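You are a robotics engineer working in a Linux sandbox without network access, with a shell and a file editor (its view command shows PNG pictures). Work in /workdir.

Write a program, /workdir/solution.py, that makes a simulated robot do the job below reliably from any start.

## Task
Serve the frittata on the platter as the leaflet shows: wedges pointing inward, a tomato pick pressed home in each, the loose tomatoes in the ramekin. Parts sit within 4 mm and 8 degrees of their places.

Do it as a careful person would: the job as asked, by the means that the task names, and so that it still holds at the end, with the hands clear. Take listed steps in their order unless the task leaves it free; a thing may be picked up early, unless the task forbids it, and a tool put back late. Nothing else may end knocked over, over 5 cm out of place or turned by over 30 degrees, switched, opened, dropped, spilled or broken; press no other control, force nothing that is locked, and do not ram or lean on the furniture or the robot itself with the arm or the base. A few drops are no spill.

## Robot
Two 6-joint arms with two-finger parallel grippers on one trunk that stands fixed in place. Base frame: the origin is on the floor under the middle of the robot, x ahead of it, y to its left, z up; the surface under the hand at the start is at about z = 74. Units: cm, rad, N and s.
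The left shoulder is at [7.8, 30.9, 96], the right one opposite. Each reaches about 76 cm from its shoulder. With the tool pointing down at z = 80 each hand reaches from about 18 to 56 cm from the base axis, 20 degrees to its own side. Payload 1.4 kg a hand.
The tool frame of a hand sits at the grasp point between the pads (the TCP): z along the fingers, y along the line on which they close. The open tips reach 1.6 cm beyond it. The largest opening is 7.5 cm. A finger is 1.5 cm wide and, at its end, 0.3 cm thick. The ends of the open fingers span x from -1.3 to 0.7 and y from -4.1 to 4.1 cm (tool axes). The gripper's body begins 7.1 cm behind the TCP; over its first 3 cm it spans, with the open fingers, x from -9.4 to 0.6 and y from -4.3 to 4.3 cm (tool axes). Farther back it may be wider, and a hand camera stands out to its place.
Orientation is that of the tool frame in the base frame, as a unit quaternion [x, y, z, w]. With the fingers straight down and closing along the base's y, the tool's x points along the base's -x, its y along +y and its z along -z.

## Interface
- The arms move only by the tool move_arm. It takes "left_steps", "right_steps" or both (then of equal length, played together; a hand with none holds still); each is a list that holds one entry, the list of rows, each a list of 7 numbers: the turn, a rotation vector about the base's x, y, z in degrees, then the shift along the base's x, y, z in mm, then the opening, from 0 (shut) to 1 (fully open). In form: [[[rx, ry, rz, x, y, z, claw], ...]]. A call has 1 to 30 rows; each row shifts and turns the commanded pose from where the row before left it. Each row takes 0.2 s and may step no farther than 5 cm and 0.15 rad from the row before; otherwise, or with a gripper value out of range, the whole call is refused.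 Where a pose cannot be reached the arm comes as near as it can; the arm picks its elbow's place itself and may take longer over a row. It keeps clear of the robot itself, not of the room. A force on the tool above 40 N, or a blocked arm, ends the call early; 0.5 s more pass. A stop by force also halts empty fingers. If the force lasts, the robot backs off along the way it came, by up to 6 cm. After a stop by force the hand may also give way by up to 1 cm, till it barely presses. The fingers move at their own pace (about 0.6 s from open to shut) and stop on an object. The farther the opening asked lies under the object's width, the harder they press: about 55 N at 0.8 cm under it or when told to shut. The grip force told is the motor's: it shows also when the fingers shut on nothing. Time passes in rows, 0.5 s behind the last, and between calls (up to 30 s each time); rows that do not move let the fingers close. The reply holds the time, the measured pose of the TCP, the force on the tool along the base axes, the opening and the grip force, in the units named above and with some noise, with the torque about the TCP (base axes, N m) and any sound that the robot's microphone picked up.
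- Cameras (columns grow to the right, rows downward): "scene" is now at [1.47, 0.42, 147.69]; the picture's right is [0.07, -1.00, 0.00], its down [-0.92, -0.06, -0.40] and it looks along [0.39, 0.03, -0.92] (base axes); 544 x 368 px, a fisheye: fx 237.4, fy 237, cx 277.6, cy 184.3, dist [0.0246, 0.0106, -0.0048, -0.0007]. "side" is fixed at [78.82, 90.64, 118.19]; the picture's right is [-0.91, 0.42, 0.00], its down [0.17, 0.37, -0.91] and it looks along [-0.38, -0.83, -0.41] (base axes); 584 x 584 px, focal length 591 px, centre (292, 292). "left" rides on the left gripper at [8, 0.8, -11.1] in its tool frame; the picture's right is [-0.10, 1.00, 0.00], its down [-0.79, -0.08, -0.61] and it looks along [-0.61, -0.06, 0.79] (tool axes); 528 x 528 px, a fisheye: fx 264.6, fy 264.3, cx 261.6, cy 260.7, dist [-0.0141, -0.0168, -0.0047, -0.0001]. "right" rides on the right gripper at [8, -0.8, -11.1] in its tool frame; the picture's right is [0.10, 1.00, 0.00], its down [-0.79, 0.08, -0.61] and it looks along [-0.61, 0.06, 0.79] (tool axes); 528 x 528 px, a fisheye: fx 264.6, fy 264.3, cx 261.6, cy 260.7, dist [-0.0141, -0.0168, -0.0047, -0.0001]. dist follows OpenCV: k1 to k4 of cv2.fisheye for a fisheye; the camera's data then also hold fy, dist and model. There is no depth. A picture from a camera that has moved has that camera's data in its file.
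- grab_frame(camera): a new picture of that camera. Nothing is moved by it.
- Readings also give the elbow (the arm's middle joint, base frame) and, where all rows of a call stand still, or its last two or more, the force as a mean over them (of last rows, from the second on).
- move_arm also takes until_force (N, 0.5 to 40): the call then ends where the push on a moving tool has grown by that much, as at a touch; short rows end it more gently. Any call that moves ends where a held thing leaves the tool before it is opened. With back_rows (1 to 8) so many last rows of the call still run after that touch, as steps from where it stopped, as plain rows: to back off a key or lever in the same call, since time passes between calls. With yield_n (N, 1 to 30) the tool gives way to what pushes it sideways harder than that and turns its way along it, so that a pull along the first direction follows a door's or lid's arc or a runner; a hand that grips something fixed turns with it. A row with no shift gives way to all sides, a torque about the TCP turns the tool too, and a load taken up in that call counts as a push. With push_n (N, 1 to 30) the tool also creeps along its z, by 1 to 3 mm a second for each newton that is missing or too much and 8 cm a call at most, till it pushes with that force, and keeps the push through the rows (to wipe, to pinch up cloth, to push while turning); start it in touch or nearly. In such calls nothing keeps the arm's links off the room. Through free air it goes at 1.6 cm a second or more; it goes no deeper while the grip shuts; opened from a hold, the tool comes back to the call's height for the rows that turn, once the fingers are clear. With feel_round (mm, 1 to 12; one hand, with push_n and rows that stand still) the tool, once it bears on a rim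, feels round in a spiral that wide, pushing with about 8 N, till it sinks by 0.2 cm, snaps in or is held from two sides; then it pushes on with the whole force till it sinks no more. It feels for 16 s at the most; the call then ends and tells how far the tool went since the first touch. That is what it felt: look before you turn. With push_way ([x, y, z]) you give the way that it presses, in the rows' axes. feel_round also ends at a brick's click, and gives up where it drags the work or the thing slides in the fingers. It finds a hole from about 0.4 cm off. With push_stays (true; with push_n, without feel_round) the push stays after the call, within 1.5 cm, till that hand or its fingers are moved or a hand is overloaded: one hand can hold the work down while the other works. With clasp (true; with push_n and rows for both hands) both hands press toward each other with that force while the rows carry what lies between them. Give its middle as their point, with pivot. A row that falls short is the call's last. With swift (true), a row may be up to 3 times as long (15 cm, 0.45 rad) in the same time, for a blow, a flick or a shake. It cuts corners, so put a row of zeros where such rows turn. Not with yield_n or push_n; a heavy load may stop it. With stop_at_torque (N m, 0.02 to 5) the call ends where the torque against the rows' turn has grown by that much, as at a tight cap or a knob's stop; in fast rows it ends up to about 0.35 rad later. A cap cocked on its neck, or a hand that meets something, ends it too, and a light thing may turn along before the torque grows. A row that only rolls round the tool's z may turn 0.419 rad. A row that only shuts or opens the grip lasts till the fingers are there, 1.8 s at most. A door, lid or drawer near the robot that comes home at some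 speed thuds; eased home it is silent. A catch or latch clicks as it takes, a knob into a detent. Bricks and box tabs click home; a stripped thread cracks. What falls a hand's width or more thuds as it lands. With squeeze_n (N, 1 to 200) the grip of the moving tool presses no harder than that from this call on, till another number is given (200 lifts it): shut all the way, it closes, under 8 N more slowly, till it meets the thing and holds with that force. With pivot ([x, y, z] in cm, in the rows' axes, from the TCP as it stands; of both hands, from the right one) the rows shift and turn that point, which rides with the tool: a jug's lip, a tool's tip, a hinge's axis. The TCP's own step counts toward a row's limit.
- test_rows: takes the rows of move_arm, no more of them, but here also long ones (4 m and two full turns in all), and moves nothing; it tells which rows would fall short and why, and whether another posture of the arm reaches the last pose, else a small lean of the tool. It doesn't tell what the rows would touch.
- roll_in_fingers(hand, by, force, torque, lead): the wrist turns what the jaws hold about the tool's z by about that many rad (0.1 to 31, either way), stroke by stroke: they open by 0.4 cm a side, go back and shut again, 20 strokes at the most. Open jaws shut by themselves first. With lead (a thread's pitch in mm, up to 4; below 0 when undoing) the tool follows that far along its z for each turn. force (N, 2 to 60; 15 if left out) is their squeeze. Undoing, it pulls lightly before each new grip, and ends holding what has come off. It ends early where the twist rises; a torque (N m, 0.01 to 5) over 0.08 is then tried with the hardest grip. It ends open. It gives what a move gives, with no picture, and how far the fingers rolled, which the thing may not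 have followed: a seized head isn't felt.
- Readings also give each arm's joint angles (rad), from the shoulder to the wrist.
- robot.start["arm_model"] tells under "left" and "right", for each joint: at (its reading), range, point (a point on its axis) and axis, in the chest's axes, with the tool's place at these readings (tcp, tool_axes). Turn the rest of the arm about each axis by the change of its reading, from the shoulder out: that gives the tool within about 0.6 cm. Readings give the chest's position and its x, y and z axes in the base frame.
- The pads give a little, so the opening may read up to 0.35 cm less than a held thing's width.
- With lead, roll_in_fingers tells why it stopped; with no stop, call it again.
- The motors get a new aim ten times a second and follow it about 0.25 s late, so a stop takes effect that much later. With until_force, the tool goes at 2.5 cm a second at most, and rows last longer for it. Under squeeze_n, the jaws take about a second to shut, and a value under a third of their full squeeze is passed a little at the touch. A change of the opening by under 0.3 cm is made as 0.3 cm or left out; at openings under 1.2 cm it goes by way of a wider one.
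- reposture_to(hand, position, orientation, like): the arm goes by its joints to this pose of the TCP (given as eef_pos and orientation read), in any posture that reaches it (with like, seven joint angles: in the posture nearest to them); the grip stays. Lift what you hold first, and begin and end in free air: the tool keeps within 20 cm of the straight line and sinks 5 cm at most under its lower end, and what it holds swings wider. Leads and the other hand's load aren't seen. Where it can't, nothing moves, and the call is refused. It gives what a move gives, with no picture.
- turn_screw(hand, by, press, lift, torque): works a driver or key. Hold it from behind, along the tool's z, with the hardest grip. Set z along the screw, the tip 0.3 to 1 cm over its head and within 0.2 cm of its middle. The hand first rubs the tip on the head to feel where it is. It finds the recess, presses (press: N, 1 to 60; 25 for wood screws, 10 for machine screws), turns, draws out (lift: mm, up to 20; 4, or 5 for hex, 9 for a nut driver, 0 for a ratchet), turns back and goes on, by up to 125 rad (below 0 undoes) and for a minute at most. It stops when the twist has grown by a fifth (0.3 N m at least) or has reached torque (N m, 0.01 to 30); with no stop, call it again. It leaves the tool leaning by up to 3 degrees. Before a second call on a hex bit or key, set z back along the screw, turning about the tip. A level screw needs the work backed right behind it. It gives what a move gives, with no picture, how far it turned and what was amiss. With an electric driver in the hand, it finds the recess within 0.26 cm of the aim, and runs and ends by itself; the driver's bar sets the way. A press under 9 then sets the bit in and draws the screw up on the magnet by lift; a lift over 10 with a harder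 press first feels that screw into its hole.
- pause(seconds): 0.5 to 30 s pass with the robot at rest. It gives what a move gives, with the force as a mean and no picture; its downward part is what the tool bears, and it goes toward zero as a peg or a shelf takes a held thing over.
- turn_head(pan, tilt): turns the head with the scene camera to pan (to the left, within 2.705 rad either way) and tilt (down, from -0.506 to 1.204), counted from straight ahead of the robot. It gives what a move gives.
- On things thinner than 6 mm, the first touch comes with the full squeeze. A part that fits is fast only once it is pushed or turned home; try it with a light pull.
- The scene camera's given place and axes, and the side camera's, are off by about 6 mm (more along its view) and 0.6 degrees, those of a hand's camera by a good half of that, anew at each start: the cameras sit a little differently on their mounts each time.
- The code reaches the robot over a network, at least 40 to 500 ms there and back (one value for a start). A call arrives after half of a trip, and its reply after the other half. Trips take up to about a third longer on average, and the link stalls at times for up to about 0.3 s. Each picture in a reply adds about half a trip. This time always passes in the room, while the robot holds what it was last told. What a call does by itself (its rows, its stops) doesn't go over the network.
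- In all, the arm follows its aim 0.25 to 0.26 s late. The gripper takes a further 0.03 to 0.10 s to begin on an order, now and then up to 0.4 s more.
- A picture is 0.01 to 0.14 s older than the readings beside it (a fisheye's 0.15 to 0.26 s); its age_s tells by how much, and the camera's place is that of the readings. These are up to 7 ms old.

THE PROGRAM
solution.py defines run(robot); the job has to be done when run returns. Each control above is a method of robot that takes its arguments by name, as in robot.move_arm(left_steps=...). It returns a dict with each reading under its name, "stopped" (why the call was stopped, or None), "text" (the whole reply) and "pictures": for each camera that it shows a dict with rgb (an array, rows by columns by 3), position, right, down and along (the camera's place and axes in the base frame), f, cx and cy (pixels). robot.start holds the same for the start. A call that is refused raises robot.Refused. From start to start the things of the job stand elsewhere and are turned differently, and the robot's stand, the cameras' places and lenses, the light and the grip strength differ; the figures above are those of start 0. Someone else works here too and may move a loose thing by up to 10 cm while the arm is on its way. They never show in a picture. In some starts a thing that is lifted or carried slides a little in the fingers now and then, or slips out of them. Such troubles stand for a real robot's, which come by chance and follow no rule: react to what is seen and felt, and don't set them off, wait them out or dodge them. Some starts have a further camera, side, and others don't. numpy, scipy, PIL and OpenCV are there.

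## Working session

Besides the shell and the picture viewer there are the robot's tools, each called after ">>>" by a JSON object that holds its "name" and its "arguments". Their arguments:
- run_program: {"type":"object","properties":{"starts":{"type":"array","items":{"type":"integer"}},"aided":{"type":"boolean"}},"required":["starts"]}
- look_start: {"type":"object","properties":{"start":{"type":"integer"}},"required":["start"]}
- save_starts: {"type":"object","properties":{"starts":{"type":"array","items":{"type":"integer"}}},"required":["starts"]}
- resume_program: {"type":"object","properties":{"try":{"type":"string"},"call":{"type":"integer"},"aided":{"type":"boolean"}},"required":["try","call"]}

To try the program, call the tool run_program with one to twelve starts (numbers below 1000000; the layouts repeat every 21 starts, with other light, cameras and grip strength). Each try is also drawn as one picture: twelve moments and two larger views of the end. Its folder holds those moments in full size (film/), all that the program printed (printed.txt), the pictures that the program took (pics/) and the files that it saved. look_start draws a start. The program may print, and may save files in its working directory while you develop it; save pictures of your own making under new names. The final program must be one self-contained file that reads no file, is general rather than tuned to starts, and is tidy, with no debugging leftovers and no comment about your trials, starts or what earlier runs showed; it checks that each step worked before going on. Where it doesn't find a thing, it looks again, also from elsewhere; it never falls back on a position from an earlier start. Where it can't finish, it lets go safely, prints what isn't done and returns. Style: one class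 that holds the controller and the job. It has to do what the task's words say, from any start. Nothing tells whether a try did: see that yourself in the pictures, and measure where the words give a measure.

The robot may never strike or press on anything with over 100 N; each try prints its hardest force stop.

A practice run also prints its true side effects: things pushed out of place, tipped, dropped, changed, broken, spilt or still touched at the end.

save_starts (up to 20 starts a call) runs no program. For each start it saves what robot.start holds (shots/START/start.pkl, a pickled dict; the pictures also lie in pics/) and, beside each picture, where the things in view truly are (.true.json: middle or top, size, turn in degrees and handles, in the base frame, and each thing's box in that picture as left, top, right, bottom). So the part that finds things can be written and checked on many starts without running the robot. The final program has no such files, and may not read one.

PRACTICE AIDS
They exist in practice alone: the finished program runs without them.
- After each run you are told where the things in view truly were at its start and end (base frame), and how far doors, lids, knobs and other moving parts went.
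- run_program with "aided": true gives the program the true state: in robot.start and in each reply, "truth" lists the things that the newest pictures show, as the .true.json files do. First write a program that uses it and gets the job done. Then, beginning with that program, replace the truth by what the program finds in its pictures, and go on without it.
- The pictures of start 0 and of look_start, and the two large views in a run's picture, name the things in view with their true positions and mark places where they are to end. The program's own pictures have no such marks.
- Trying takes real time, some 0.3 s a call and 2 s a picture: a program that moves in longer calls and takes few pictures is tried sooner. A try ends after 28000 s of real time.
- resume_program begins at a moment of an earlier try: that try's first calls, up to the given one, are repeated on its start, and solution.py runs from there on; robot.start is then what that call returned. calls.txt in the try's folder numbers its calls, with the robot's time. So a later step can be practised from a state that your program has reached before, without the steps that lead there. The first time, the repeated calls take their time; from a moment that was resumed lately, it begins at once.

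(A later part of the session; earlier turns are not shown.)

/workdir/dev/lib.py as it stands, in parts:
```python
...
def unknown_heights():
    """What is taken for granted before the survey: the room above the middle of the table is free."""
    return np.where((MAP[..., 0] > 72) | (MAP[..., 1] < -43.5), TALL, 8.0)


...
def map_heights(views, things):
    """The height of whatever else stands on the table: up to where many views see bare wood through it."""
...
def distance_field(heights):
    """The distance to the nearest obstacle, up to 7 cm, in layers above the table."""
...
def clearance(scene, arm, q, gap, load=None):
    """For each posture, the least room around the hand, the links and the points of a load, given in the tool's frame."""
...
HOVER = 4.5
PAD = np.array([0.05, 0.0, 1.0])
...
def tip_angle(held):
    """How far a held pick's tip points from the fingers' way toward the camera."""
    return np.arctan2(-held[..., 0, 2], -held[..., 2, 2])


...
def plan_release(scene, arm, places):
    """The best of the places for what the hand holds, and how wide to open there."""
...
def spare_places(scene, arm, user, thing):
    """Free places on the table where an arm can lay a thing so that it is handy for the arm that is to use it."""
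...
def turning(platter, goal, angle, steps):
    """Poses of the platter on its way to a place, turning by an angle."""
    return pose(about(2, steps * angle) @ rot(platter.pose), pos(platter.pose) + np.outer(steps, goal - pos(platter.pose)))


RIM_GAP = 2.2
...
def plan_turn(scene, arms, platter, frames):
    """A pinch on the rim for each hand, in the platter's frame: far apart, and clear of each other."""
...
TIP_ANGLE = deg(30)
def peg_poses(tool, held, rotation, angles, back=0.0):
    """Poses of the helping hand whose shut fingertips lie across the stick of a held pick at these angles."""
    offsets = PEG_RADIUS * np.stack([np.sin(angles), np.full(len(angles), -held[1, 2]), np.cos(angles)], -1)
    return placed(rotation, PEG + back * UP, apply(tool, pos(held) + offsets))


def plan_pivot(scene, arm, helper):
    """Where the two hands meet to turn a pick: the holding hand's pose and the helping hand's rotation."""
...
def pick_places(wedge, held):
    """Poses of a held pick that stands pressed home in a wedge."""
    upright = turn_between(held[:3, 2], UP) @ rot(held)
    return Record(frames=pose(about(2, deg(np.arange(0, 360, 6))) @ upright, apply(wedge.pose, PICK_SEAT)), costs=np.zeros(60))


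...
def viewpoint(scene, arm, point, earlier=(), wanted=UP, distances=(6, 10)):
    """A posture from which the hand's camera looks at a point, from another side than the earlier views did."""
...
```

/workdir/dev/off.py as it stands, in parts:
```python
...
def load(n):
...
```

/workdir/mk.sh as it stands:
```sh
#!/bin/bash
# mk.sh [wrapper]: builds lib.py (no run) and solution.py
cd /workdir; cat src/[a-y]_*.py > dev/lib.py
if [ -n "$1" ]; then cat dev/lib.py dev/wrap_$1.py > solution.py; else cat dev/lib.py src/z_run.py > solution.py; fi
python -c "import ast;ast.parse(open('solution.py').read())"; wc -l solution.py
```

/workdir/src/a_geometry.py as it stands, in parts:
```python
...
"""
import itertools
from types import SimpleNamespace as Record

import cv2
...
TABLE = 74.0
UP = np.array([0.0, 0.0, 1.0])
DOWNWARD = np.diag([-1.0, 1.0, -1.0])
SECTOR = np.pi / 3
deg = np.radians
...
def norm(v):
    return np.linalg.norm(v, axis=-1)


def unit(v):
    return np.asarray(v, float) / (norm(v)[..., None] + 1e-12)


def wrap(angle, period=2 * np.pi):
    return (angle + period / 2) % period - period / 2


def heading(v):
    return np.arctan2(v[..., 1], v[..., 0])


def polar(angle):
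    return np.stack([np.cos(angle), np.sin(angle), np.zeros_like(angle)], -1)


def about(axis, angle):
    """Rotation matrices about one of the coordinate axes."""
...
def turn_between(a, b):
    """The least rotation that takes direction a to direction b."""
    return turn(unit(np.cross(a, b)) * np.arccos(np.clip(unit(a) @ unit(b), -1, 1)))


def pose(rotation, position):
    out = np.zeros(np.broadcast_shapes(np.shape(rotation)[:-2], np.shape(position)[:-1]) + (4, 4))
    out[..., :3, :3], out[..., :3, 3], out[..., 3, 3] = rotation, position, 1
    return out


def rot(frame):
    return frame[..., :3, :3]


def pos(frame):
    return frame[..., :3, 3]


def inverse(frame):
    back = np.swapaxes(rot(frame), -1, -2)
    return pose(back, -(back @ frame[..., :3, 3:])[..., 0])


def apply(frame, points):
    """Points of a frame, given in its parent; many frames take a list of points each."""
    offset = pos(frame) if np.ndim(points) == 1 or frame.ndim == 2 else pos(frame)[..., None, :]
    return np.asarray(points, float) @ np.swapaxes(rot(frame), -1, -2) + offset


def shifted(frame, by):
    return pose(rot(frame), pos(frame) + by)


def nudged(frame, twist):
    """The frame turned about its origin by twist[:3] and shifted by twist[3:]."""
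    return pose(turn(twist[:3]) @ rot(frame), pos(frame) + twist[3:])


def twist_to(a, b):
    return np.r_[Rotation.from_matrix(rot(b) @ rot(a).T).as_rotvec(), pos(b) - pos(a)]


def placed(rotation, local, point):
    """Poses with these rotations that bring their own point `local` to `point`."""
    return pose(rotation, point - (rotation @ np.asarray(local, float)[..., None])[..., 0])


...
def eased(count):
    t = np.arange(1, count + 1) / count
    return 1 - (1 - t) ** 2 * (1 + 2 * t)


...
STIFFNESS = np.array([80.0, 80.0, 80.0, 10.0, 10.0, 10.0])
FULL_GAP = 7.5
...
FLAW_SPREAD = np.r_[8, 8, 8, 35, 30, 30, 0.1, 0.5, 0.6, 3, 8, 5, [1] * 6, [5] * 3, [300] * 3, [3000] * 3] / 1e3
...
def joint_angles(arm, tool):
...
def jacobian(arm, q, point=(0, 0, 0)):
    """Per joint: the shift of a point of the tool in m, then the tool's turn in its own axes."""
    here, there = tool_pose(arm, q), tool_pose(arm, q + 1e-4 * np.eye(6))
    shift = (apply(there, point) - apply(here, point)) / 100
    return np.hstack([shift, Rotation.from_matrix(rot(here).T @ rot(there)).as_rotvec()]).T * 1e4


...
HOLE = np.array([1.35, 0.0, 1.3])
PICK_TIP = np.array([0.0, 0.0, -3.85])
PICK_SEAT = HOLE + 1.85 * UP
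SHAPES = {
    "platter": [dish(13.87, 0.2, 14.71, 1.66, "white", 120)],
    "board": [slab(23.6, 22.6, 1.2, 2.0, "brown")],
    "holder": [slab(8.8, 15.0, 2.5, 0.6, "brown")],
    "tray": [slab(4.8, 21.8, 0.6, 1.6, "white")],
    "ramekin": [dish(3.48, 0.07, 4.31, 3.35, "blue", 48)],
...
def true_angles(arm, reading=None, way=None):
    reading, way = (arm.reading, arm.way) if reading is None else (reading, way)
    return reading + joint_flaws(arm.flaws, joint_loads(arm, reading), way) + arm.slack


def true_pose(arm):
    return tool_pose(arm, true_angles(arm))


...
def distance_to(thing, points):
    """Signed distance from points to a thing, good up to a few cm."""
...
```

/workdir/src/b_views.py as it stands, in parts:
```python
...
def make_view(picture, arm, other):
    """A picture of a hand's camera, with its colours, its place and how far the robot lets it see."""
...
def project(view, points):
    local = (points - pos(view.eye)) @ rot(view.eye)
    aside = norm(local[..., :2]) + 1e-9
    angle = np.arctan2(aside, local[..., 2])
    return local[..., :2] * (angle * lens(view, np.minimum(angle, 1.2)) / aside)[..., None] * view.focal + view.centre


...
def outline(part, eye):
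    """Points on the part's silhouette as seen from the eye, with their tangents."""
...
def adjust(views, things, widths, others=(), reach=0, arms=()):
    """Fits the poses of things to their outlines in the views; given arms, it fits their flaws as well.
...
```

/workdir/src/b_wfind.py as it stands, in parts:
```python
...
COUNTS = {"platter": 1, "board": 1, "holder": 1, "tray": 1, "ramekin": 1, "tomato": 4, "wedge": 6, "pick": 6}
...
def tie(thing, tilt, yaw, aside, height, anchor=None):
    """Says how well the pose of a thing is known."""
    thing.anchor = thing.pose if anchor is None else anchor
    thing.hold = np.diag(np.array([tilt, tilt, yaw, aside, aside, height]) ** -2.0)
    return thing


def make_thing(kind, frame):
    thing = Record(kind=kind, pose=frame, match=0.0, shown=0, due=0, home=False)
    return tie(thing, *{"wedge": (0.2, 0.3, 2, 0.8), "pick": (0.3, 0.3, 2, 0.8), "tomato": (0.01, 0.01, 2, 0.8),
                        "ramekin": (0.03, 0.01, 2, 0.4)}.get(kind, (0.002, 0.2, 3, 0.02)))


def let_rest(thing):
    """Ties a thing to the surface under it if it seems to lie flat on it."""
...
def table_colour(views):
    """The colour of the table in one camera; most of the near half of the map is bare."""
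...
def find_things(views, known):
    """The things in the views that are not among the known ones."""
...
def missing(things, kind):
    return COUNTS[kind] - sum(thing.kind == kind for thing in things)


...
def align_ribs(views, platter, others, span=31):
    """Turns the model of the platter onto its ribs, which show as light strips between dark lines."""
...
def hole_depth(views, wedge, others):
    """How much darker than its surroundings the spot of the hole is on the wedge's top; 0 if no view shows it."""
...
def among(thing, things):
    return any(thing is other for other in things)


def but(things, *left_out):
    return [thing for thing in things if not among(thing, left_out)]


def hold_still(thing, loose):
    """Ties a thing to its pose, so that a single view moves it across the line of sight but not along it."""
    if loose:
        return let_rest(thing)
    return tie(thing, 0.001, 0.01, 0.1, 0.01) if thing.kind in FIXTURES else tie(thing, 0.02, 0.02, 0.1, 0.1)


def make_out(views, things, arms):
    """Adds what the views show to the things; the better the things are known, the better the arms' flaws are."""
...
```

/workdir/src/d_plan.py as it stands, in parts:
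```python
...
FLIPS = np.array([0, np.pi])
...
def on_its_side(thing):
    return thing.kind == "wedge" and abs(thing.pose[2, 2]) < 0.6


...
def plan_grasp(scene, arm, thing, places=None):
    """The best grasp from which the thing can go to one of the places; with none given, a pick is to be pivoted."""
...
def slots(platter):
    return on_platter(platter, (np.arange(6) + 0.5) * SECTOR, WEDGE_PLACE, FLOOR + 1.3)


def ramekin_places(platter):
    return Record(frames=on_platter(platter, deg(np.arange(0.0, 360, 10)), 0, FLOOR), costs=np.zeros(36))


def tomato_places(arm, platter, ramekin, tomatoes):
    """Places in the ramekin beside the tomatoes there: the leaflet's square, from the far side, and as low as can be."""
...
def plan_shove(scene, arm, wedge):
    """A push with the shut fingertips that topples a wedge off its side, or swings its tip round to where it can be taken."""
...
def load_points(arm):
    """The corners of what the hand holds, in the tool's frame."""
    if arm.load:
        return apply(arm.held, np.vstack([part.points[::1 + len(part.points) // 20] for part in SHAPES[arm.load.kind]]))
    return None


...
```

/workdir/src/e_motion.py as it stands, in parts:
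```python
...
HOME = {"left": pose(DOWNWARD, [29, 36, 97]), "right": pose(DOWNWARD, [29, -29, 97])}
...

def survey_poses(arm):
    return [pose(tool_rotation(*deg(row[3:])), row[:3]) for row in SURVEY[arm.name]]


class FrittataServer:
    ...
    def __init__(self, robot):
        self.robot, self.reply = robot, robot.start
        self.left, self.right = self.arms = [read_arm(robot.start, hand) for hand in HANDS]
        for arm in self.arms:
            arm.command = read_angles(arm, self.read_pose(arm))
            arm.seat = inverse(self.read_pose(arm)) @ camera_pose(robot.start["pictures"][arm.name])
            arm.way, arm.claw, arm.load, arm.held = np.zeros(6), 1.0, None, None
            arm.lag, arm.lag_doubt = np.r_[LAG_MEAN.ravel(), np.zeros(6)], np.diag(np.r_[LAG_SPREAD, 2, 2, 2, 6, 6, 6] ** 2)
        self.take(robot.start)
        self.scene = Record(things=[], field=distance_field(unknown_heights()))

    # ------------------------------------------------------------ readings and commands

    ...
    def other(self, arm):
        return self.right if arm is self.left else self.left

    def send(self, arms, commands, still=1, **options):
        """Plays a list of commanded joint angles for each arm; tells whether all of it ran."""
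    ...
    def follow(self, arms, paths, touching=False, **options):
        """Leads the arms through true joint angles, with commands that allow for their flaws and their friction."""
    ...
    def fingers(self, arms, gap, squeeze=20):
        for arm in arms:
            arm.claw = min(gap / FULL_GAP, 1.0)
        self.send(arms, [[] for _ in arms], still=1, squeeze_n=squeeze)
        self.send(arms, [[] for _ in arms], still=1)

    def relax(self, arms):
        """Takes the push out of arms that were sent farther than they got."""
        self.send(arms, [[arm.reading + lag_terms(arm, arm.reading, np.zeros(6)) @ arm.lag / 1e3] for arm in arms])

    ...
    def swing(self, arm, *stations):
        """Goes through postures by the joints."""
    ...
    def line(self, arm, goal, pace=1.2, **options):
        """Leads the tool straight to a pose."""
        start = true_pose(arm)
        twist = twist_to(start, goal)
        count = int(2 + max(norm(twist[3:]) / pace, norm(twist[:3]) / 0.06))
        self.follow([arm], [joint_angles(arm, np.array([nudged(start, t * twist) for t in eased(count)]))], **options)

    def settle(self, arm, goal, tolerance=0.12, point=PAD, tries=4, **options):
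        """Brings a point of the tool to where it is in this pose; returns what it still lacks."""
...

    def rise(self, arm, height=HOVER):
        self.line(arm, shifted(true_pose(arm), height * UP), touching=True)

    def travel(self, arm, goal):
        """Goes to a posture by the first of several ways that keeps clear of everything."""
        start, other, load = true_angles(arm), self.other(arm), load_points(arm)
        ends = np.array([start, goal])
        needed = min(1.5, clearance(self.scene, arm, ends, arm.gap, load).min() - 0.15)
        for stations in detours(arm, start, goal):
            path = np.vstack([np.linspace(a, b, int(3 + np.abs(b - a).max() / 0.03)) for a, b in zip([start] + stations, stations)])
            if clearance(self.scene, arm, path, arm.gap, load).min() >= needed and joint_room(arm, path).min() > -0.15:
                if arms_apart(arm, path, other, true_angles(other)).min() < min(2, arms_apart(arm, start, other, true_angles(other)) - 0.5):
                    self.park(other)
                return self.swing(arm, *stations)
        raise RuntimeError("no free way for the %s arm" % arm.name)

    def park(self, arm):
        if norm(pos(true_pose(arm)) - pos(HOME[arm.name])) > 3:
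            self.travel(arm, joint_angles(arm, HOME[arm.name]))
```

```bash
cd /workdir; (cd dev; python g4.py 10 11 12 13 14 15 16 17 18 19 > /tmp/a.txt 2>&1 &) ; python - <<'EOF'
p='src/e_motion.py'; s=open(p).read()
s=s.replace('''        self.scene = Record(things=[], field=distance_field(unknown_heights()))
''','''        self.scene = Record(things=[], field=distance_field(unknown_heights()))
        self.platter, self.origin, self.turns, self.lost = None, None, 0, []
''')
s=s.replace('''            arm.claw = min(gap / FULL_GAP, 1.0)
        self.send(arms, [[] for _ in arms], still=1, squeeze_n=squeeze)
        self.send(arms, [[] for _ in arms], still=1)
''','''            arm.claw = min(gap / FULL_GAP, 1.0)
        for _ in range(1 if gap else 2):
            self.send(arms, [[] for _ in arms], squeeze_n=squeeze)
''')
s=s.replace('''    def rise(self, arm, height=HOVER):
        self.line(arm, shifted(true_pose(arm), height * UP), touching=True)
''','''    def descend(self, arm, goal, height=1.6):
        self.settle(arm, shifted(goal, height * UP), 0.2, tries=2)
        self.settle(arm, goal, tries=3)

    def rise(self, arm, height=HOVER):
        self.line(arm, shifted(true_pose(arm), height * UP), touching=True)

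    def hover(self, arm, goal):
        self.travel(arm, joint_angles(arm, shifted(goal, HOVER * UP)))
''')
s=s.replace('''        ends = np.array([start, goal])
        needed = min(1.5, clearance(self.scene, arm, ends, arm.gap, load).min() - 0.15)
''','''        gap = arm.gap if arm.load else arm.claw * FULL_GAP
        needed = min(1.5, clearance(self.scene, arm, np.array([start, goal]), gap, load).min() - 0.15)
''').replace("clearance(self.scene, arm, path, arm.gap, load).min() >= needed","clearance(self.scene, arm, path, gap, load).min() >= needed")
open(p,'w').write(s)
EOF
cat > src/f_look.py <<'EOF'

    # ------------------------------------------------------------ looking

    def all(self, *kinds, home=None):
        return [thing for thing in self.scene.things if thing.kind in kinds and home in (None, thing.home)]

    def look(self, arm):
        return make_view(self.robot.grab_frame(camera=arm.name)["pictures"][arm.name], arm, self.other(arm))

    def survey(self):
        """Looks over the whole table, finds the things, maps all else and calibrates the arms."""
        views, things = [], self.scene.things
        for arm in self.arms:
            if things:
                self.park(arm)
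            self.swing(arm, joint_angles(arm, HOME[arm.name]))
        for shift in (0, 3, -3)[:1 if things else 3]:
            for arm in self.arms:
                for tool in survey_poses(arm):
                    self.swing(arm, joint_angles(arm, shifted(tool, [-abs(shift), shift, abs(shift)])))
                    views.append(self.look(arm))
                self.swing(arm, joint_angles(arm, HOME[arm.name]))
                arm.table = table_colour([view for view in views if view.arm is arm])
            things[:] = still_there(views, things)
            make_out(views, things, self.arms)
            if not any(missing(things, kind) for kind in COUNTS):
                break
        for arm in self.arms:
            arm.flaw_mean, arm.flaw_hold = arm.flaws, 1e6 * np.diag(FLAW_SPREAD ** -2)
        if not self.all("platter"):
            raise RuntimeError("the platter was not found")
        self.platter, self.lost = self.all("platter")[0], []
        align_ribs(views, self.platter, but(things, self.platter))
        self.scene.field = distance_field(map_heights(views, things))
        return views

    def lose(self, thing):
        self.scene.things = but(self.scene.things, thing)
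        self.lost.append(thing)

    def seek(self, thing):
        """Looks for a lost thing around its last place, and then over the whole table."""
        point, views = np.r_[thing.pose[:2, 3], TABLE + 1], []
        arm = min(self.arms, key=lambda arm: norm(point - arm.base))
        for count in range(5 if thing.kind != "platter" else 0):
            self.travel(arm, viewpoint(self.scene, arm, point, views, distances=(8, 12) if count < 3 else (14, 18)))
            views.append(self.look(arm))
            if count in (2, 4):
                self.scene.things += find_things(views, self.scene.things)
                if not missing(self.scene.things, thing.kind):
                    return
        self.survey()

    def move_platter(self, frame):
        for thing in self.all(*COUNTS, home=True):
            thing.pose = frame @ inverse(self.platter.pose) @ thing.pose
        self.platter.pose = frame

    def observe(self, arm, focus=(), loose=()):
        """Takes a picture where the hand is, and fits what it holds, the things in focus and the hand's own place to it."""
        view, others = self.look(arm), []
        if arm.load:
            arm.load.pose = view.tool @ arm.held
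            adjust([view], [tie(arm.load, 0.08, 0.08, 0.15, 0.15)], (6, 3, 1.5), reach=16)
            arm.held, others = inverse(view.tool) @ arm.load.pose, [arm.load]
        self.refit([view], focus, loose, others)
        arm.slack = view.slack
        return view

    def refit(self, views, focus=(), loose=(), others=()):
        """Fits the things in focus anew, of which the loose ones may be a little off; those around them are landmarks."""
        things = self.scene.things
        near = [thing for thing in things if among(thing, focus) or any(
            norm(pos(thing.pose) - pos(view.tool)) < 14 + 1.5 * SHAPES[thing.kind][0].size for view in views)]
        before = [thing.pose for thing in near]
        for thing in loose:
            adjust(views, [let_rest(thing)], (8, 4, 2), [*others, *but(things, thing)], reach=30)
        adjust(views, [hold_still(thing, among(thing, loose)) for thing in near], (4, 2, 1.2), [*others, *but(things, *near)],
               arms=[arm for arm in self.arms if any(view.arm is arm for view in views)])
        if among(self.platter, focus):
            align_ribs(views, self.platter, [*others, *but(things, self.platter)], 12 if among(self.platter, loose) else 3)
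        after = [thing.pose for thing in near]
        for thing, frame in zip(near, before):
            thing.pose = frame
        for thing, frame in sorted(zip(near, after), key=lambda pair: pair[0] is not self.platter):
            if among(thing, focus) and thing.due > 20:
                if thing.match < 0.45:
                    self.lose(thing)
                    raise RuntimeError("the %s is not where it was" % thing.kind)
                if thing is self.platter:
                    self.move_platter(frame)
                thing.pose = frame

    def inspect(self, arm, thing, count=2):
        """Looks at a thing from several sides and fits its pose anew."""
        views = []
        for _ in range(count):
            self.travel(arm, viewpoint(self.scene, arm, pos(thing.pose), views))
            views.append(self.look(arm))
        self.refit(views, [thing], [thing])
        return views
EOF
cat >> src/b_wfind.py <<'EOF'


def still_there(views, things):
    """Those of the things that the views show where they were."""
    for thing in things:
        adjust(views, [hold_still(thing, not thing.home)], (3, 1.5), but(things, thing), reach=6)
    return [thing for thing in things if thing.match > 0.45 or thing.due < 60]
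EOF
cat > src/g_handle.py <<'EOF'

    # ------------------------------------------------------------ handling things

    def take_up(self, grasp):
        """Looks at the thing from above its grasp, goes down, grips it and lifts it."""
        arm, thing, planned = grasp.arm, grasp.thing, grasp.thing.pose
        arm.claw = grasp.gap / FULL_GAP
        self.hover(arm, grasp.tool)
        self.observe(arm, [thing], [thing])
        tool = shifted(grasp.tool, pos(thing.pose) - pos(planned))
        if norm(twist_to(planned, thing.pose) * [5, 5, 5, 1, 1, 1]) > 1.2:
            raise RuntimeError("the %s has shifted" % thing.kind)
        self.descend(arm, tool)
        self.fingers([arm], 0, SQUEEZES[thing.kind])
        if not grasp.gap - 3.3 < arm.gap < grasp.gap - 0.25 or (grasp.gap > 2.4 and arm.gap < 0.15):
            raise RuntimeError("the grip on the %s failed" % thing.kind)
        arm.load, arm.held, thing.home = thing, inverse(tool) @ thing.pose, False
        self.scene.things = but(self.scene.things, thing)
        self.rise(arm)

    def choose_release(self, arm, places):
        arm.load.pose = true_pose(arm) @ arm.held
        release = plan_release(self.scene, arm, places())
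        if release is None:
            raise RuntimeError("the %s cannot be set down as it is held" % arm.load.kind)
        return release

    def set_down(self, arm, places, focus=()):
        """Sets what the hand holds on the best of the places, which a function lists, and looks where it came to lie."""
        thing = arm.load
        for _ in range(3):
            release = self.choose_release(arm, places)
            if norm(twist_to(true_pose(arm), shifted(release.frame @ inverse(arm.held), HOVER * UP)) * [6, 6, 6, 1, 1, 1]) < 2:
                break
            self.hover(arm, release.frame @ inverse(arm.held))
            self.observe(arm, focus)
        local = inverse(self.platter.pose) @ release.frame

        def goal(height):
            return shifted(self.platter.pose @ local @ inverse(arm.held), height * UP)

        self.line(arm, goal(1.5))
        if focus:
            self.observe(arm, focus)
        self.settle(arm, goal(0.5), 0.1, pos(arm.held))
        self.line(arm, goal(-0.05), touching=True)
        self.let_go(arm, release.gap)
        self.observe(arm, [*focus, thing], [thing])

    def let_go(self, arm, gap):
        arm.load.pose = true_pose(arm) @ arm.held
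        self.scene.things.append(arm.load)
        arm.load = None
        self.fingers([arm], gap)
        self.rise(arm)

    def lay_aside(self, arm, user):
        self.set_down(arm, lambda: spare_places(self.scene, arm, user, arm.load))

    def shove(self, arm, wedge, push):
        arm.claw = 0.0
        self.hover(arm, push.start)
        self.observe(arm, [wedge], [wedge])
        self.descend(arm, push.start)
        self.line(arm, push.end, 0.4, touching=True)
        self.line(arm, shifted(true_pose(arm), 0.8 * unit(pos(push.start) - pos(push.end)) + 0.5 * UP), touching=True)
        self.rise(arm)
        wedge.pose = push.after
        self.lose(wedge)

    def turn_platter(self, sectors):
        """Both hands pinch the rim and turn the platter by one sector, one way or the other."""
        angle = sectors * SECTOR + wrap(heading(self.origin[:3, 0]) - heading(self.platter.pose[:3, 0]), SECTOR)
        grips = plan_turn(self.scene, self.arms, self.platter, turning(self.platter, pos(self.origin), angle, np.linspace(0, 1, 5)))
        if grips is None:
            raise RuntimeError("the rim cannot be pinched")
        for arm in self.arms:
            arm.claw = RIM_GAP / FULL_GAP
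        for arm, grip in zip(self.arms, grips):
            self.hover(arm, self.platter.pose @ grip)
        for arm, grip in zip(self.arms, grips):
            self.hover(arm, self.platter.pose @ grip)
            self.observe(arm, [self.platter])
            self.descend(arm, self.platter.pose @ grip)
        self.fingers(self.arms, 0, 25)
        if not all(0.3 < arm.gap < 1.4 for arm in self.arms):
            raise RuntimeError("a hand missed the rim")
        grips = [inverse(self.platter.pose) @ true_pose(arm) for arm in self.arms]
        aim = goal = turning(self.platter, pos(self.origin), angle, np.ones(1))[0]
        try:
            for count in (22, 5, 5):
                frames = turning(self.platter, pos(aim), twist_to(self.platter.pose, aim)[2], eased(count))
                self.follow(self.arms, [joint_angles(arm, frames @ grip) for arm, grip in zip(self.arms, grips)], touching=True)
                self.follow_pinches(grips)
                lack = twist_to(self.platter.pose, goal)
                if norm(lack * [0, 0, 14, 1, 1, 0]) < 0.6:
                    break
                aim = nudged(aim, lack)
        finally:
            self.follow_pinches(grips)
            self.relax(self.arms)
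            self.fingers(self.arms, RIM_GAP)
            for arm in self.arms:
                self.rise(arm)
        self.observe(self.left, [self.platter], [self.platter])

    def follow_pinches(self, grips):
        """Moves the model of the platter to where the hands that pinch its rim have brought it."""
        were = np.array([apply(self.platter.pose @ grip, PAD) for grip in grips])
        are = np.array([apply(true_pose(arm), PAD) for arm in self.arms])
        motion = placed(about(2, heading(are[1] - are[0]) - heading(were[1] - were[0])), were.mean(0) * [1, 1, 0], are.mean(0) * [1, 1, 0])
        self.move_platter(motion @ self.platter.pose)

    def pivot(self, arm):
        """While one hand holds a pick lightly by its tomato, a fingertip of the other swings its stick downward."""
        helper = self.other(arm)
        tool, rotation = plan_pivot(self.scene, arm, helper)
        self.travel(arm, joint_angles(arm, tool))
        self.observe(arm)
        helper.claw, aim = 0.0, TIP_ANGLE + deg(15)
        for _ in range(3):
            tool, first = true_pose(arm), tip_angle(arm.held) + deg(35)
            self.travel(helper, joint_angles(helper, peg_poses(tool, arm.held, rotation, np.array([first]), 9.0)[0]))
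            self.settle(helper, peg_poses(tool, arm.held, rotation, np.array([first]), 2.5)[0], 0.25, tries=2)
            sweep = np.linspace(first, aim, int(3 + (first - aim) / 0.1))
            path = [peg_poses(tool, arm.held, rotation, sweep[:1], back) for back in (1.6, 0.8, 0.2)]
            self.follow([helper], [joint_angles(helper, np.concatenate(path + [peg_poses(tool, arm.held, rotation, sweep)]))], touching=True)
            path = [peg_poses(tool, arm.held, rotation, sweep[-1:] + deg(12), back) for back in (0, 1, 2.5, 4.5, 7, 9)]
            self.follow([helper], [joint_angles(helper, np.concatenate(path))], touching=True)
            arm.held = pose(about(1, TIP_ANGLE - tip_angle(arm.held)) @ rot(arm.held), pos(arm.held))
            self.observe(arm)
            if tip_angle(arm.held) < TIP_ANGLE + deg(10):
                break
            aim -= tip_angle(arm.held) - TIP_ANGLE
        self.fingers([arm], 0, 22)

    def press(self, arm, force):
        """Adds a downward push at the tip of the held pick; the joints give way as far as it loads them."""
        give = jacobian(arm, arm.reading, apply(arm.held, PICK_TIP))[:3].T @ (-force * UP) / STIFFNESS
        return self.send([arm], [[arm.command + give * step for step in (0.25, 0.5, 0.75, 1)]], still=2)

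    def pierce(self, arm, wedge):
        """Leads the held pick into the hole of a wedge and presses it home."""
        pick = arm.load
        self.hover(arm, shifted(self.choose_release(arm, lambda: pick_places(wedge, arm.held)).frame @ inverse(arm.held), 1.5 * UP))
        self.observe(arm, [wedge], [wedge])
        release = self.choose_release(arm, lambda: pick_places(wedge, arm.held))

        def goal(height):
            upright = turn_between(rot(true_pose(arm)) @ arm.held[:3, 2], UP) @ rot(true_pose(arm))
            return placed(upright, pos(arm.held), apply(wedge.pose, PICK_SEAT) + height * UP)

        self.line(arm, shifted(release.frame @ inverse(arm.held), 3.0 * UP))
        self.observe(arm, [wedge], [wedge])
        self.settle(arm, goal(2.5), 0.1, apply(arm.held, PICK_TIP))
        self.line(arm, goal(-0.1), 0.5, touching=True)
        if apply(true_pose(arm), pos(arm.held))[2] > apply(wedge.pose, PICK_SEAT)[2] + 1.2:
            raise RuntimeError("the pick missed the hole")
        for _ in range(7):
            self.press(arm, 5)
            if "snap" in self.reply["text"] or self.reply["stopped"]:
                break
        snapped = "snap" in self.reply["text"]
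        self.relax([arm])
        if not snapped:
            raise RuntimeError("the pick did not go home")
        self.let_go(arm, release.gap)
        pick.pose, pick.home = wedge.pose @ pose(np.eye(3), PICK_SEAT), True
        self.observe(arm, [wedge, self.platter])
EOF
python - <<'EOF'
p='/workdir/src/e_motion.py'; s=open(p).read()
s=s.replace('''

def survey_poses(arm):''','''SQUEEZES = {"ramekin": 20, "tomato": 3, "wedge": 3, "pick": 3}


def survey_poses(arm):''').replace('}\nSQUEEZES','}\nSQUEEZES')
open(p,'w').write(s)
EOF
sed -n 1,25p src/e_motion.py; cat /tmp/a.txt
```

```text
# ---------------------------------------------------------------- the controller and the job

HOME = {"left": pose(DOWNWARD, [29, 36, 97]), "right": pose(DOWNWARD, [29, -29, 97])}
# Postures of the survey: the TCP's place, then yaw, bank and tilt in degrees.
SURVEY = {
    "right": [(33, -33, 100, 15, -10, 35), (40, -9, 90, 15, 40, 45), (44, 2, 89, -25, -5, 40), (33, -22, 88, -40, 0, 0),
              (57, -27, 89, 0, -10, 30), (59, -31, 89, 5, -5, 20), (55, -11, 88, 75, 10, 40), (33, 1, 89, 70, -10, 15),
              (48, -33, 91, 70, -10, -25), (48, -22, 87, 110, 0, -20), (33, -34, 88, 50, -10, -15)],
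    "left": [(37, 46, 92, 10, 5, 10), (42, 8, 88, 0, -15, 45), (42, 9, 89, 65, 0, -20), (38, 18, 87, 40, 0, -25),
             (57, 20, 90, -20, -35, 30), (54, 40, 98, 0, -5, 25), (49, 42, 93, -25, -20, 30), (30, 46, 92, 0, -30, 35),
             (41, 22, 89, -75, 40, 45), (54, 40, 90, -80, 15, -25), (48, -1, 95, -90, 20, 10)],
}
SQUEEZES = {"ramekin": 20, "tomato": 3, "wedge": 3, "pick": 3}


def survey_poses(arm):
    return [pose(tool_rotation(*deg(row[3:])), row[:3]) for row in SURVEY[arm.name]]


class FrittataServer:
    """Drives both arms and does the job. A step that goes wrong raises RuntimeError and is tried anew."""

    def __init__(self, robot):
```

```bash
cd /workdir; cat >> src/d_plan.py <<'EOF'


def in_place(things, platter, thing, tolerance):
    """Whether a thing is where the leaflet shows it."""
    served = [other for other in things if other.home]
    if thing.kind == "tomato":
        spots = [apply(inverse(other.pose), pos(thing.pose)) for other in served if other.kind == "ramekin"]
        return any(norm(spot[:2]) < 2.8 and spot[2] < 2.6 for spot in spots)
    if thing.kind == "pick":
        return any(norm(apply(other.pose, PICK_SEAT) - pos(thing.pose)) < 0.5 for other in served if other.kind == "wedge") and thing.pose[2, 2] > 0.9
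    places = slots(platter) if thing.kind == "wedge" else ramekin_places(platter).frames
    errors = np.array([twist_to(place, thing.pose) for place in places])
    return bool(((norm(errors[:, 3:5]) < tolerance) & (np.abs(errors[:, 5]) < 0.4) & (norm(errors[:, :3]) < deg(6))).any())


def over_platter(platter, thing):
    points = np.vstack([apply(thing.pose, part.points) for part in SHAPES[thing.kind]])
    return distance_to(platter, points).min() < 0.4 or norm(points[:, :2] - platter.pose[:2, 3]).min() < 14
EOF
cat > src/h_job.py <<'EOF'

    # ------------------------------------------------------------ the job

    def best_grasp(self, arm, things, places, limit):
        """A good grasp on one of the things, the nearest first; `places` tells for each where it is to go."""
        options = []
        for thing in things:
            grasp = plan_grasp(self.scene, arm, thing, places(thing))
            if grasp and grasp.cost < limit:
                grasp.cost += 1.5 * thing.tries
                options.append(grasp)
                if grasp.cost < 1.5:
                    break
        return min(options, key=lambda grasp: grasp.cost, default=None)

    def fetch(self, arm, kind, places):
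        """Takes up a thing of this kind; where none can be taken as it lies, makes one handier and returns nothing."""
        things = sorted(self.all(kind, home=False), key=lambda thing: norm(pos(thing.pose) - pos(self.platter.pose)))
        strays = [thing for thing in things if over_platter(self.platter, thing)]
        things = strays or things
        grasp = self.best_grasp(arm, [thing for thing in things if not on_its_side(thing)], lambda thing: places, 7)
        if grasp is None:
            return self.make_handy(arm, things)
        self.take_up(grasp)
        return grasp.thing

    def make_handy(self, user, things):
        """Moves one of the things to a free place near the arm that is to use it, or else gives one a push."""
        for thing in things:
            if on_its_side(thing) and thing.laid_aside:
                return self.topple(user, thing)
        for arm in (user, self.other(user)):
            grasp = self.best_grasp(arm, things, lambda thing: spare_places(self.scene, arm, user, thing), 20)
            if grasp:
                self.take_up(grasp)
                return self.lay_aside(arm, user)
        for thing in things:
            if on_its_side(thing):
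                return self.topple(user, thing)
            push = plan_shove(self.scene, user, thing) if thing.kind == "wedge" else None
            if push:
                return self.shove(user, thing, push)
        raise RuntimeError("no %s can be reached" % things[0].kind)

    def topple(self, arm, wedge):
        """Finds the face of a wedge that has the hole, and pushes the wedge over so that this face is up."""
        faces, views = [wedge.pose, wedge.pose @ pose(about(0, np.pi), np.zeros(3))], []
        for face in faces:
            self.travel(arm, viewpoint(self.scene, arm, apply(face, HOLE), (), unit(face[:3, 2] + 0.6 * UP), (4, 7)))
            views.append(self.look(arm))
        self.refit(views, [wedge], [wedge])
        faces = [make_thing("wedge", wedge.pose @ pose(about(0, angle), np.zeros(3))) for angle in FLIPS]
        wedge.pose = max(faces, key=lambda face: hole_depth(views, face, but(self.scene.things, wedge))).pose
        push = plan_shove(self.scene, arm, wedge)
        if push is None:
            raise RuntimeError("a wedge cannot be pushed off its side")
        self.shove(arm, wedge, push)

    def clear_platter(self, spared=None):
        """Takes one thing away that lies on or against the platter out of turn; tells whether there was any."""
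        for thing in self.all(*ORDER, home=False):
            if thing.kind != spared and over_platter(self.platter, thing) and thing.tries < 4:
                thing.tries += 1
                self.make_handy(self.left if thing.kind == "wedge" else self.right, [thing])
                return True
        return False

    def advance(self, sectors):
        if not self.clear_platter():
            self.turn_platter(sectors)

    def serve_ramekin(self):
        if self.fetch(self.right, "ramekin", ramekin_places(self.platter)):
            self.set_down(self.right, lambda: ramekin_places(self.platter), [self.platter])

    def serve_tomato(self):
        ramekin = self.all("ramekin", home=True)[0]
        if self.fetch(self.right, "tomato", None):
            self.set_down(self.right, lambda: tomato_places(self.right, self.platter, ramekin, self.all("tomato")), [ramekin])

    def serve_wedge(self):
        def places():
            frames = slots(self.platter)
            return Record(frames=frames[[np.argmax(frames[:, :3, 0] @ polar(WEDGE_BEARING))]], costs=np.zeros(1))

        if any(norm(pos(wedge.pose) - pos(places().frames[0])) < 2 for wedge in self.all("wedge", home=True)):
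            self.advance(1)
        elif self.fetch(self.left, "wedge", places()):
            self.set_down(self.left, places, [self.platter])

    def bare_wedges(self):
        return [wedge for wedge in self.all("wedge", home=True)
                if all(norm(pos(pick.pose) - pos(wedge.pose)) > 4 for pick in self.all("pick", home=True))]

    def serve_pick(self):
        arm = self.right
        wedges = [wedge for wedge in self.bare_wedges() if wedge.pose[:3, 0] @ polar(PICK_BEARING) > 0.25]
        if not wedges:
            self.advance(1)
        elif self.fetch(arm, "pick", None):
            wedge = max(wedges, key=lambda wedge: norm(pos(wedge.pose) - arm.base))
            self.pivot(arm)
            self.pierce(arm, wedge)

    def turns_left(self):
        """By how many sectors the platter has to be turned to stand as it did at the start."""
        return round(wrap(heading(self.origin[:3, 0]) - heading(self.platter.pose[:3, 0])) / SECTOR)

    def next_step(self):
        """The name of the first thing that is still to be done and has not failed too often, and the method for it."""
        for kind in ORDER:
            for thing in self.all(kind, home=False):
                thing.home = in_place(self.scene.things, self.platter, thing, 0.2 + 0.04 * thing.tries)
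        ready = {"ramekin": True, "tomato": self.all("ramekin", home=True), "wedge": True, "pick": self.bare_wedges()}
        for kind in ORDER:
            if self.all(kind, home=False) and ready[kind] and self.failures[kind] < PATIENCE:
                return kind, lambda: self.clear_platter(kind) or getattr(self, "serve_" + kind)()
        if self.turns_left() and self.failures["platter"] < PATIENCE:
            return "platter", lambda: self.advance(np.sign(self.turns_left()))
        return None, None

    def recover(self):
        """Frees the hands after a step went wrong, and looks for whatever got lost."""
        for arm in self.arms:
            if arm.load and arm.gap < arm.grip - 0.6:
                arm.load.pose = true_pose(arm) @ arm.held
                self.lost.append(arm.load)
                arm.load = None
            if not arm.load and arm.claw == 0 and arm.gap > 0.1:
                self.fingers([arm], arm.gap + 1.4)
            if clearance(self.scene, arm, true_angles(arm)[None], arm.gap, load_points(arm))[0] < 1.5:
                self.rise(arm)
        for arm in self.arms:
            if arm.load:
                self.lay_aside(arm, arm)
        while self.lost:
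            thing = self.lost.pop()
            if missing(self.scene.things, thing.kind):
                self.seek(thing)

    def step(self):
        """Does the next step; tells whether there was one."""
        name = "recovery"
        try:
            if self.failures[name] < PATIENCE and (self.troubled or self.lost):
                self.recover()
            self.troubled = False
            name, action = self.next_step()
            if name:
                action()
        except RuntimeError as trouble:
            print("trying again:", trouble)
            self.failures[name] += 1
            self.troubled = True
        return name is not None

    def begin(self):
        self.survey()
        self.origin = self.platter.pose
EOF
python - <<'EOF'
p='/workdir/src/e_motion.py'; s=open(p).read()
s=s.replace('''SQUEEZES =''','''ORDER = ("ramekin", "tomato", "wedge", "pick")
# The directions from the platter's middle in which the left arm lays wedges and the right arm sets picks.
WEDGE_BEARING, PICK_BEARING = deg(150.0), deg(210.0)
PATIENCE = 8
SQUEEZES =''')
s=s.replace("self.platter, self.origin, self.turns, self.lost = None, None, 0, []","self.platter, self.origin, self.lost = None, None, []\n        self.troubled, self.failures = False, Counter()")
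s=s.replace("arm.way, arm.claw, arm.load, arm.held = np.zeros(6), 1.0, None, None","arm.way, arm.claw, arm.load, arm.held, arm.grip = np.zeros(6), 1.0, None, None, 0.0")
open(p,'w').write(s)
p='/workdir/src/a_geometry.py'; s=open(p).read()
s=s.replace("import itertools\n","import itertools\nfrom collections import Counter\n")
open(p,'w').write(s)
p='/workdir/src/b_wfind.py'; s=open(p).read()
s=s.replace("due=0, home=False)","due=0, home=False, tries=0, laid_aside=False)")
open(p,'w').write(s)
p='/workdir/src/g_handle.py'; s=open(p).read()
s=s.replace("        arm.claw = grasp.gap / FULL_GAP\n","        arm.claw, thing.tries = grasp.gap / FULL_GAP, thing.tries + 1\n")
s=s.replace("arm.load, arm.held, thing.home = thing, inverse(tool) @ thing.pose, False","arm.load, arm.held, arm.grip, thing.home = thing, inverse(tool) @ thing.pose, arm.gap, False")
s=s.replace('''    def lay_aside(self, arm, user):
''','''    def lay_aside(self, arm, user):
        arm.load.laid_aside, arm.load.tries = True, arm.load.tries - 1
''')
open(p,'w').write(s)
EOF
cat > dev/wrap_dev.py <<'EOF'


import pickle, copy, os, json, time, glob, traceback, sys
np.set_printoptions(precision=2, suppress=True, linewidth=220)
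DBG = None
def dbg(*a):
    print(*a, file=DBG, flush=True)
class Counting:
    def __init__(s, robot, n): s.r, s.n, s.start, s.Refused, s.truth, s.clock = robot, n, robot.start, robot.Refused, [], 0
    def __getattr__(s, name):
        f = getattr(s.r, name)
        def call(**k):
            r = f(**k); s.n += 1; s.clock = r.get("clock", s.clock)
            if r.get("truth"): s.truth = r["truth"]
            for ln in r["text"].split("\n"):
                if name != "grab_frame" and not ln.startswith(('clock', 'left_', 'right_', 'chest', 'head pan', 'left joints allow', 'right joints allow', 'stops so far')): dbg('   TEXT', s.n, ln[:200])
            return r
        return call
def yawd(T): return round(float(np.degrees(heading(T[:3, 0]))), 1)
class Dev(FrittataServer):
    def say(s, *a): dbg('[%d %.0fs]' % (s.robot.n, s.robot.clock), *a)
    def truth_of(s, t):
        m = [u for u in s.robot.truth if u['name'].split()[-1] == t.kind]
        if not m: return ''
        u = min(m, key=lambda u: norm(np.array(u['centre']) - pos(t.pose)))
        return 'true %s %s/%s' % (u['centre'], u['yaw'], u['tilt'])
    def overlay(s, view, tag):
        k = 1.5; im = cv2.resize((255 * (view.rgb[..., ::-1] / 255.) ** .75).astype(np.uint8), None, fx=k, fy=k, interpolation=cv2.INTER_CUBIC)
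        for t in s.scene.things + [a.load for a in s.arms if a.load]:
            for part in SHAPES[t.kind]:
                P, _ = outline(part, apply(inverse(t.pose), pos(view.eye)))
                for p in project(view, apply(t.pose, P))[::2]: cv2.circle(im, tuple(np.int32((p.clip(-999, 2000) * k - .5) * 16)), 12, (255, 255, 0), -1, cv2.LINE_AA, 4)
        os.makedirs('ov', exist_ok=True); cv2.imwrite('ov/%04d_%s.jpg' % (s.robot.n, tag), im)
    def observe(s, arm, focus=(), loose=()):
        before = [t.pose for t in focus]; held = arm.held; s.seen = None
        state = copy.deepcopy(dict(arms=s.arms, things=s.scene.things, focus=focus, loose=loose, platter=s.platter))
        try: return super().observe(arm, focus, loose)
        finally:
            v = s.seen; s.overlay(v, arm.name[0])
            os.makedirs('obs', exist_ok=True); pickle.dump((state, arm.name, s.pic, s.robot.truth), open('obs/%04d.pkl' % s.robot.n, 'wb'))
            s.say('  obs', arm.name[0], 'slack', v.slack * 1e3, *['| %s %s %s d%s m%.2f/%d %s' % (t.kind, pos(t.pose), yawd(t.pose), twist_to(b, t.pose) * [57, 57, 57, 1, 1, 1], t.match, t.due, s.truth_of(t)) for t, b in zip(focus, before)],
                  *(['| HELD %s d%s m%.2f/%d b%.0f %s' % (pos(arm.held), twist_to(held, arm.held) * [57, 57, 57, 1, 1, 1], arm.load.match, arm.load.due, np.degrees(tip_angle(arm.held)), s.truth_of(arm.load))] if arm.load else []))
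    def look(s, arm):
        s.pic = s.robot.grab_frame(camera=arm.name)["pictures"][arm.name]; s.seen = make_view(s.pic, arm, s.other(arm)); return s.seen
    def settle(s, arm, goal, *a, **k):
        n = s.robot.n; lack = super().settle(arm, goal, *a, **k); s.say('  settle', arm.name[0], s.robot.n - n, lack); return lack
    def fingers(s, arms, gap, squeeze=20):
        super().fingers(arms, gap, squeeze); s.say('  fingers %.1f' % gap, [(a.gap, s.reply[a.name + '_gripper_force']) for a in arms])
    def press(s, arm, force):
        r = super().press(arm, force); s.say('  press', s.reply[arm.name + '_ft_force'], apply(true_pose(arm), pos(arm.held))); return r
    def take_up(s, g):
        R = rot(g.tool) @ DOWNWARD; bank = np.arcsin(R[2, 1]); yaw = heading(R[:, 1]) - np.pi / 2; m = (about(2, yaw) @ about(0, bank)).T @ R
        s.say('TAKE', g.arm.name, g.thing.kind, pos(g.thing.pose), 'gap %.1f cost %.1f' % (g.gap, g.cost), 'ybt', np.degrees([wrap(yaw), bank, np.arctan2(m[2, 0], m[0, 0])]).round(), 'at', apply(inverse(g.thing.pose) @ g.tool, PAD)); super().take_up(g)
    def choose_release(s, arm, places):
        r = super().choose_release(arm, places); s.say('  release', pos(r.frame), yawd(r.frame), 'gap %.1f cost %.1f' % (r.gap, r.cost)); return r
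    def follow_pinches(s, grips):
        super().follow_pinches(grips); s.say('  pinches', pos(s.platter.pose), yawd(s.platter.pose), [(a.gap, s.reply[a.name + '_ft_force']) for a in s.arms])
    def save(s):
        for a in s.arms: a.seen = None
        d = {k: v for k, v in vars(s).items() if k not in ('robot', 'seen', 'pic', 'reply')}; d['scene'] = Record(things=s.scene.things, field=None); d['reply'] = {k: v for k, v in s.reply.items() if k != 'pictures'}
        if getattr(s, 'field_id', None) != id(s.scene.field):
            s.field_id = id(s.scene.field); s.field_file = d['field_file'] = os.path.abspath('field%d.npy' % s.robot.n); np.save(s.field_file, s.scene.field.astype(np.float16))
        os.makedirs('ck', exist_ok=True); pickle.dump((s.robot.n, d), open('ck/%04d.pkl' % s.robot.n, 'wb'))
for name in ('pivot', 'pierce', 'turn_platter', 'shove', 'topple', 'seek', 'survey', 'recover', 'lay_aside', 'set_down', 'park'):
    def make(name):
        def f(s, *a, **k):
            s.say(name.upper()); return getattr(FrittataServer, name)(s, *a, **k)
        return f
    setattr(Dev, name, make(name))
def run(robot):
    global DBG
    DBG = open('dbg.txt', 'w'); cfg = json.load(open('/workdir/dev/cfg.json')); t0 = time.time()
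    if robot.start['clock'] > 0.5:
        n, d = pickle.load(open(cfg['resume'], 'rb')); s = Dev.__new__(Dev); vars(s).update(d); s.robot = Counting(robot, n)
        s.scene.field = np.load(s.field_file).astype(np.float32); s.field_id = id(s.scene.field)
    else:
        s = Dev(Counting(robot, 0)); s.begin(); s.say('found', {k: len(s.all(k)) for k in COUNTS}, pos(s.platter.pose), yawd(s.platter.pose))
    import builtins; old = builtins.print
    def both(*a, **k):
        if 'file' not in k: s.say('PRINT', *a)
        old(*a, **k)
    globals()['print'] = both
    try:
        if cfg.get('script'): exec(open(cfg['script']).read(), globals(), dict(s=s))
        else:
            for i in range(cfg.get('steps', 200)):
                s.save(); s.say('STEP', i, {k: len(s.all(k, home=True)) for k in ORDER}, 'real %.0f' % (time.time() - t0))
                if not s.step(): break
                if sum(s.failures.values()) > cfg.get('fails', 99): break
        s.save()
    except Exception:
        dbg(traceback.format_exc()); old(traceback.format_exc()[-700:])
    old('calls', s.robot.n, {k: len(s.all(k, home=True)) for k in ORDER}, 'real %.0f' % (time.time() - t0))
EOF
echo '{"steps":7,"fails":2}' > dev/cfg.json; ./mk.sh dev; cat /tmp/a.txt; df -h /workdir | tail -1
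```

```text
1971 solution.py
10 13s t0.5 t0.0 t0.1 p3.9 p-/S-(52,-16) p2.6 p0.1 p2.4 p0.4 r8.7/S9.9(81,-27) w0.4 w-/S2.5 w0.2 w1.2 w-/S10.0(69,40) w0.4 t0.0 | turn 3s [(105, [33, -20, 0]), (221, [-76, 10, 20])]
11 20s r0.0 w0.1 w0.1 w-/S3.3 w-/S-/P5.3 w-/S3.1 w0.5 t0.0 t0.1 t0.0 p3.6 t0.1 p-/S-(49,-19) p-/S4.8 p2.3 p1.4 p1.5 | turn 2s [(99, [20, -20, 0]), (201, [-109, 20, 0])]
12 9s r0.1 w-/S3.2 w-/S3.2 w2.5 w0.8 w-/S-/P-(73,27) w-/S8.3(68,18) t0.0 t0.0 t0.1 t1.5 p3.6 p0.2 p0.1 p2.7 p-/S3.4 p2.4 | turn 3s [(93, [25, -10, 10]), (198, [-102, 10, 0])]
/dev/vda        252G  3.2G   78G   4% /
```

>>> {"name": "run_program", "arguments": {"starts": [0], "aided": true}}

```text
start 0: the program ran to its end; ended at 430 s after 186 calls; force stops 0; side effects: none; picture: runs/015_start0/film.png
truly, at the start (base frame, cm): serving platter middle [56.5, 1.0, 74.8], turned -90.0 degrees; salad ramekin middle [66.4, -20.9, 75.7], turned -93.0 degrees; salad tomato middle [32.6, 2.7, 75.2], turned 36.0 degrees; salad tomato middle [58.1, -42.7, 75.2], turned -22.0 degrees; salad tomato middle [44.0, -23.8, 75.8], turned 71.0 degrees; salad tomato middle [34.3, -22.5, 75.2], turned -154.0 degrees; frittata wedge middle [59.6, 46.8, 75.3], turned -39.0 degrees; frittata wedge middle [36.0, 16.8, 75.3], turned 3.0 degrees; frittata wedge middle [47.2, 22.0, 76.5], turned 0.0 degrees; frittata wedge middle [44.1, 40.5, 76.5], turned 3.0 degrees; frittata wedge middle [60.4, 30.0, 76.5], turned 180.0 degrees; frittata wedge middle [50.1, 31.3, 76.5], turned 103.0 degrees; tomato pick middle [36.0, -4.1, 75.2], turned 122.0 degrees; tomato pick middle [74.5, -30.0, 75.2], turned -27.0 degrees; tomato pick middle [31.9, -41.7, 75.2], turned -117.0 degrees; tomato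 pick middle [45.3, -43.2, 75.2], turned 87.0 degrees
truly, at the end (base frame, cm): serving platter middle [56.5, 1.0, 74.8], turned -90.0 degrees; salad ramekin middle [56.6, 1.0, 76.5], turned -57.0 degrees; salad tomato middle [58.1, 1.2, 76.4], turned -36.0 degrees; salad tomato middle [58.1, -42.7, 75.2], turned -22.0 degrees; salad tomato middle [54.9, 1.2, 76.4], turned 118.0 degrees; salad tomato middle [34.3, -22.5, 75.2], turned -154.0 degrees; frittata wedge middle [59.6, 46.8, 75.3], turned -39.0 degrees; frittata wedge middle [36.0, 16.8, 75.3], turned 3.0 degrees; frittata wedge middle [47.2, 22.0, 76.5], turned 0.0 degrees; frittata wedge middle [44.1, 40.5, 76.5], turned 3.0 degrees; frittata wedge middle [60.4, 30.0, 76.5], turned 180.0 degrees; frittata wedge middle [50.1, 31.3, 76.5], turned 103.0 degrees; tomato pick middle [36.0, -4.1, 75.2], turned 122.0 degrees; tomato pick middle [74.5, -30.0, 75.2], turned -27.0 degrees; tomato pick middle [31.9, -41.7, 75.2], turned -117.0 degrees; tomato pick middle [45.3, -43.2, 75.2], turned 87.0 degrees
calls 186 {'ramekin': 1, 'tomato': 1, 'wedge': 0, 'pick': 0} real 381
```

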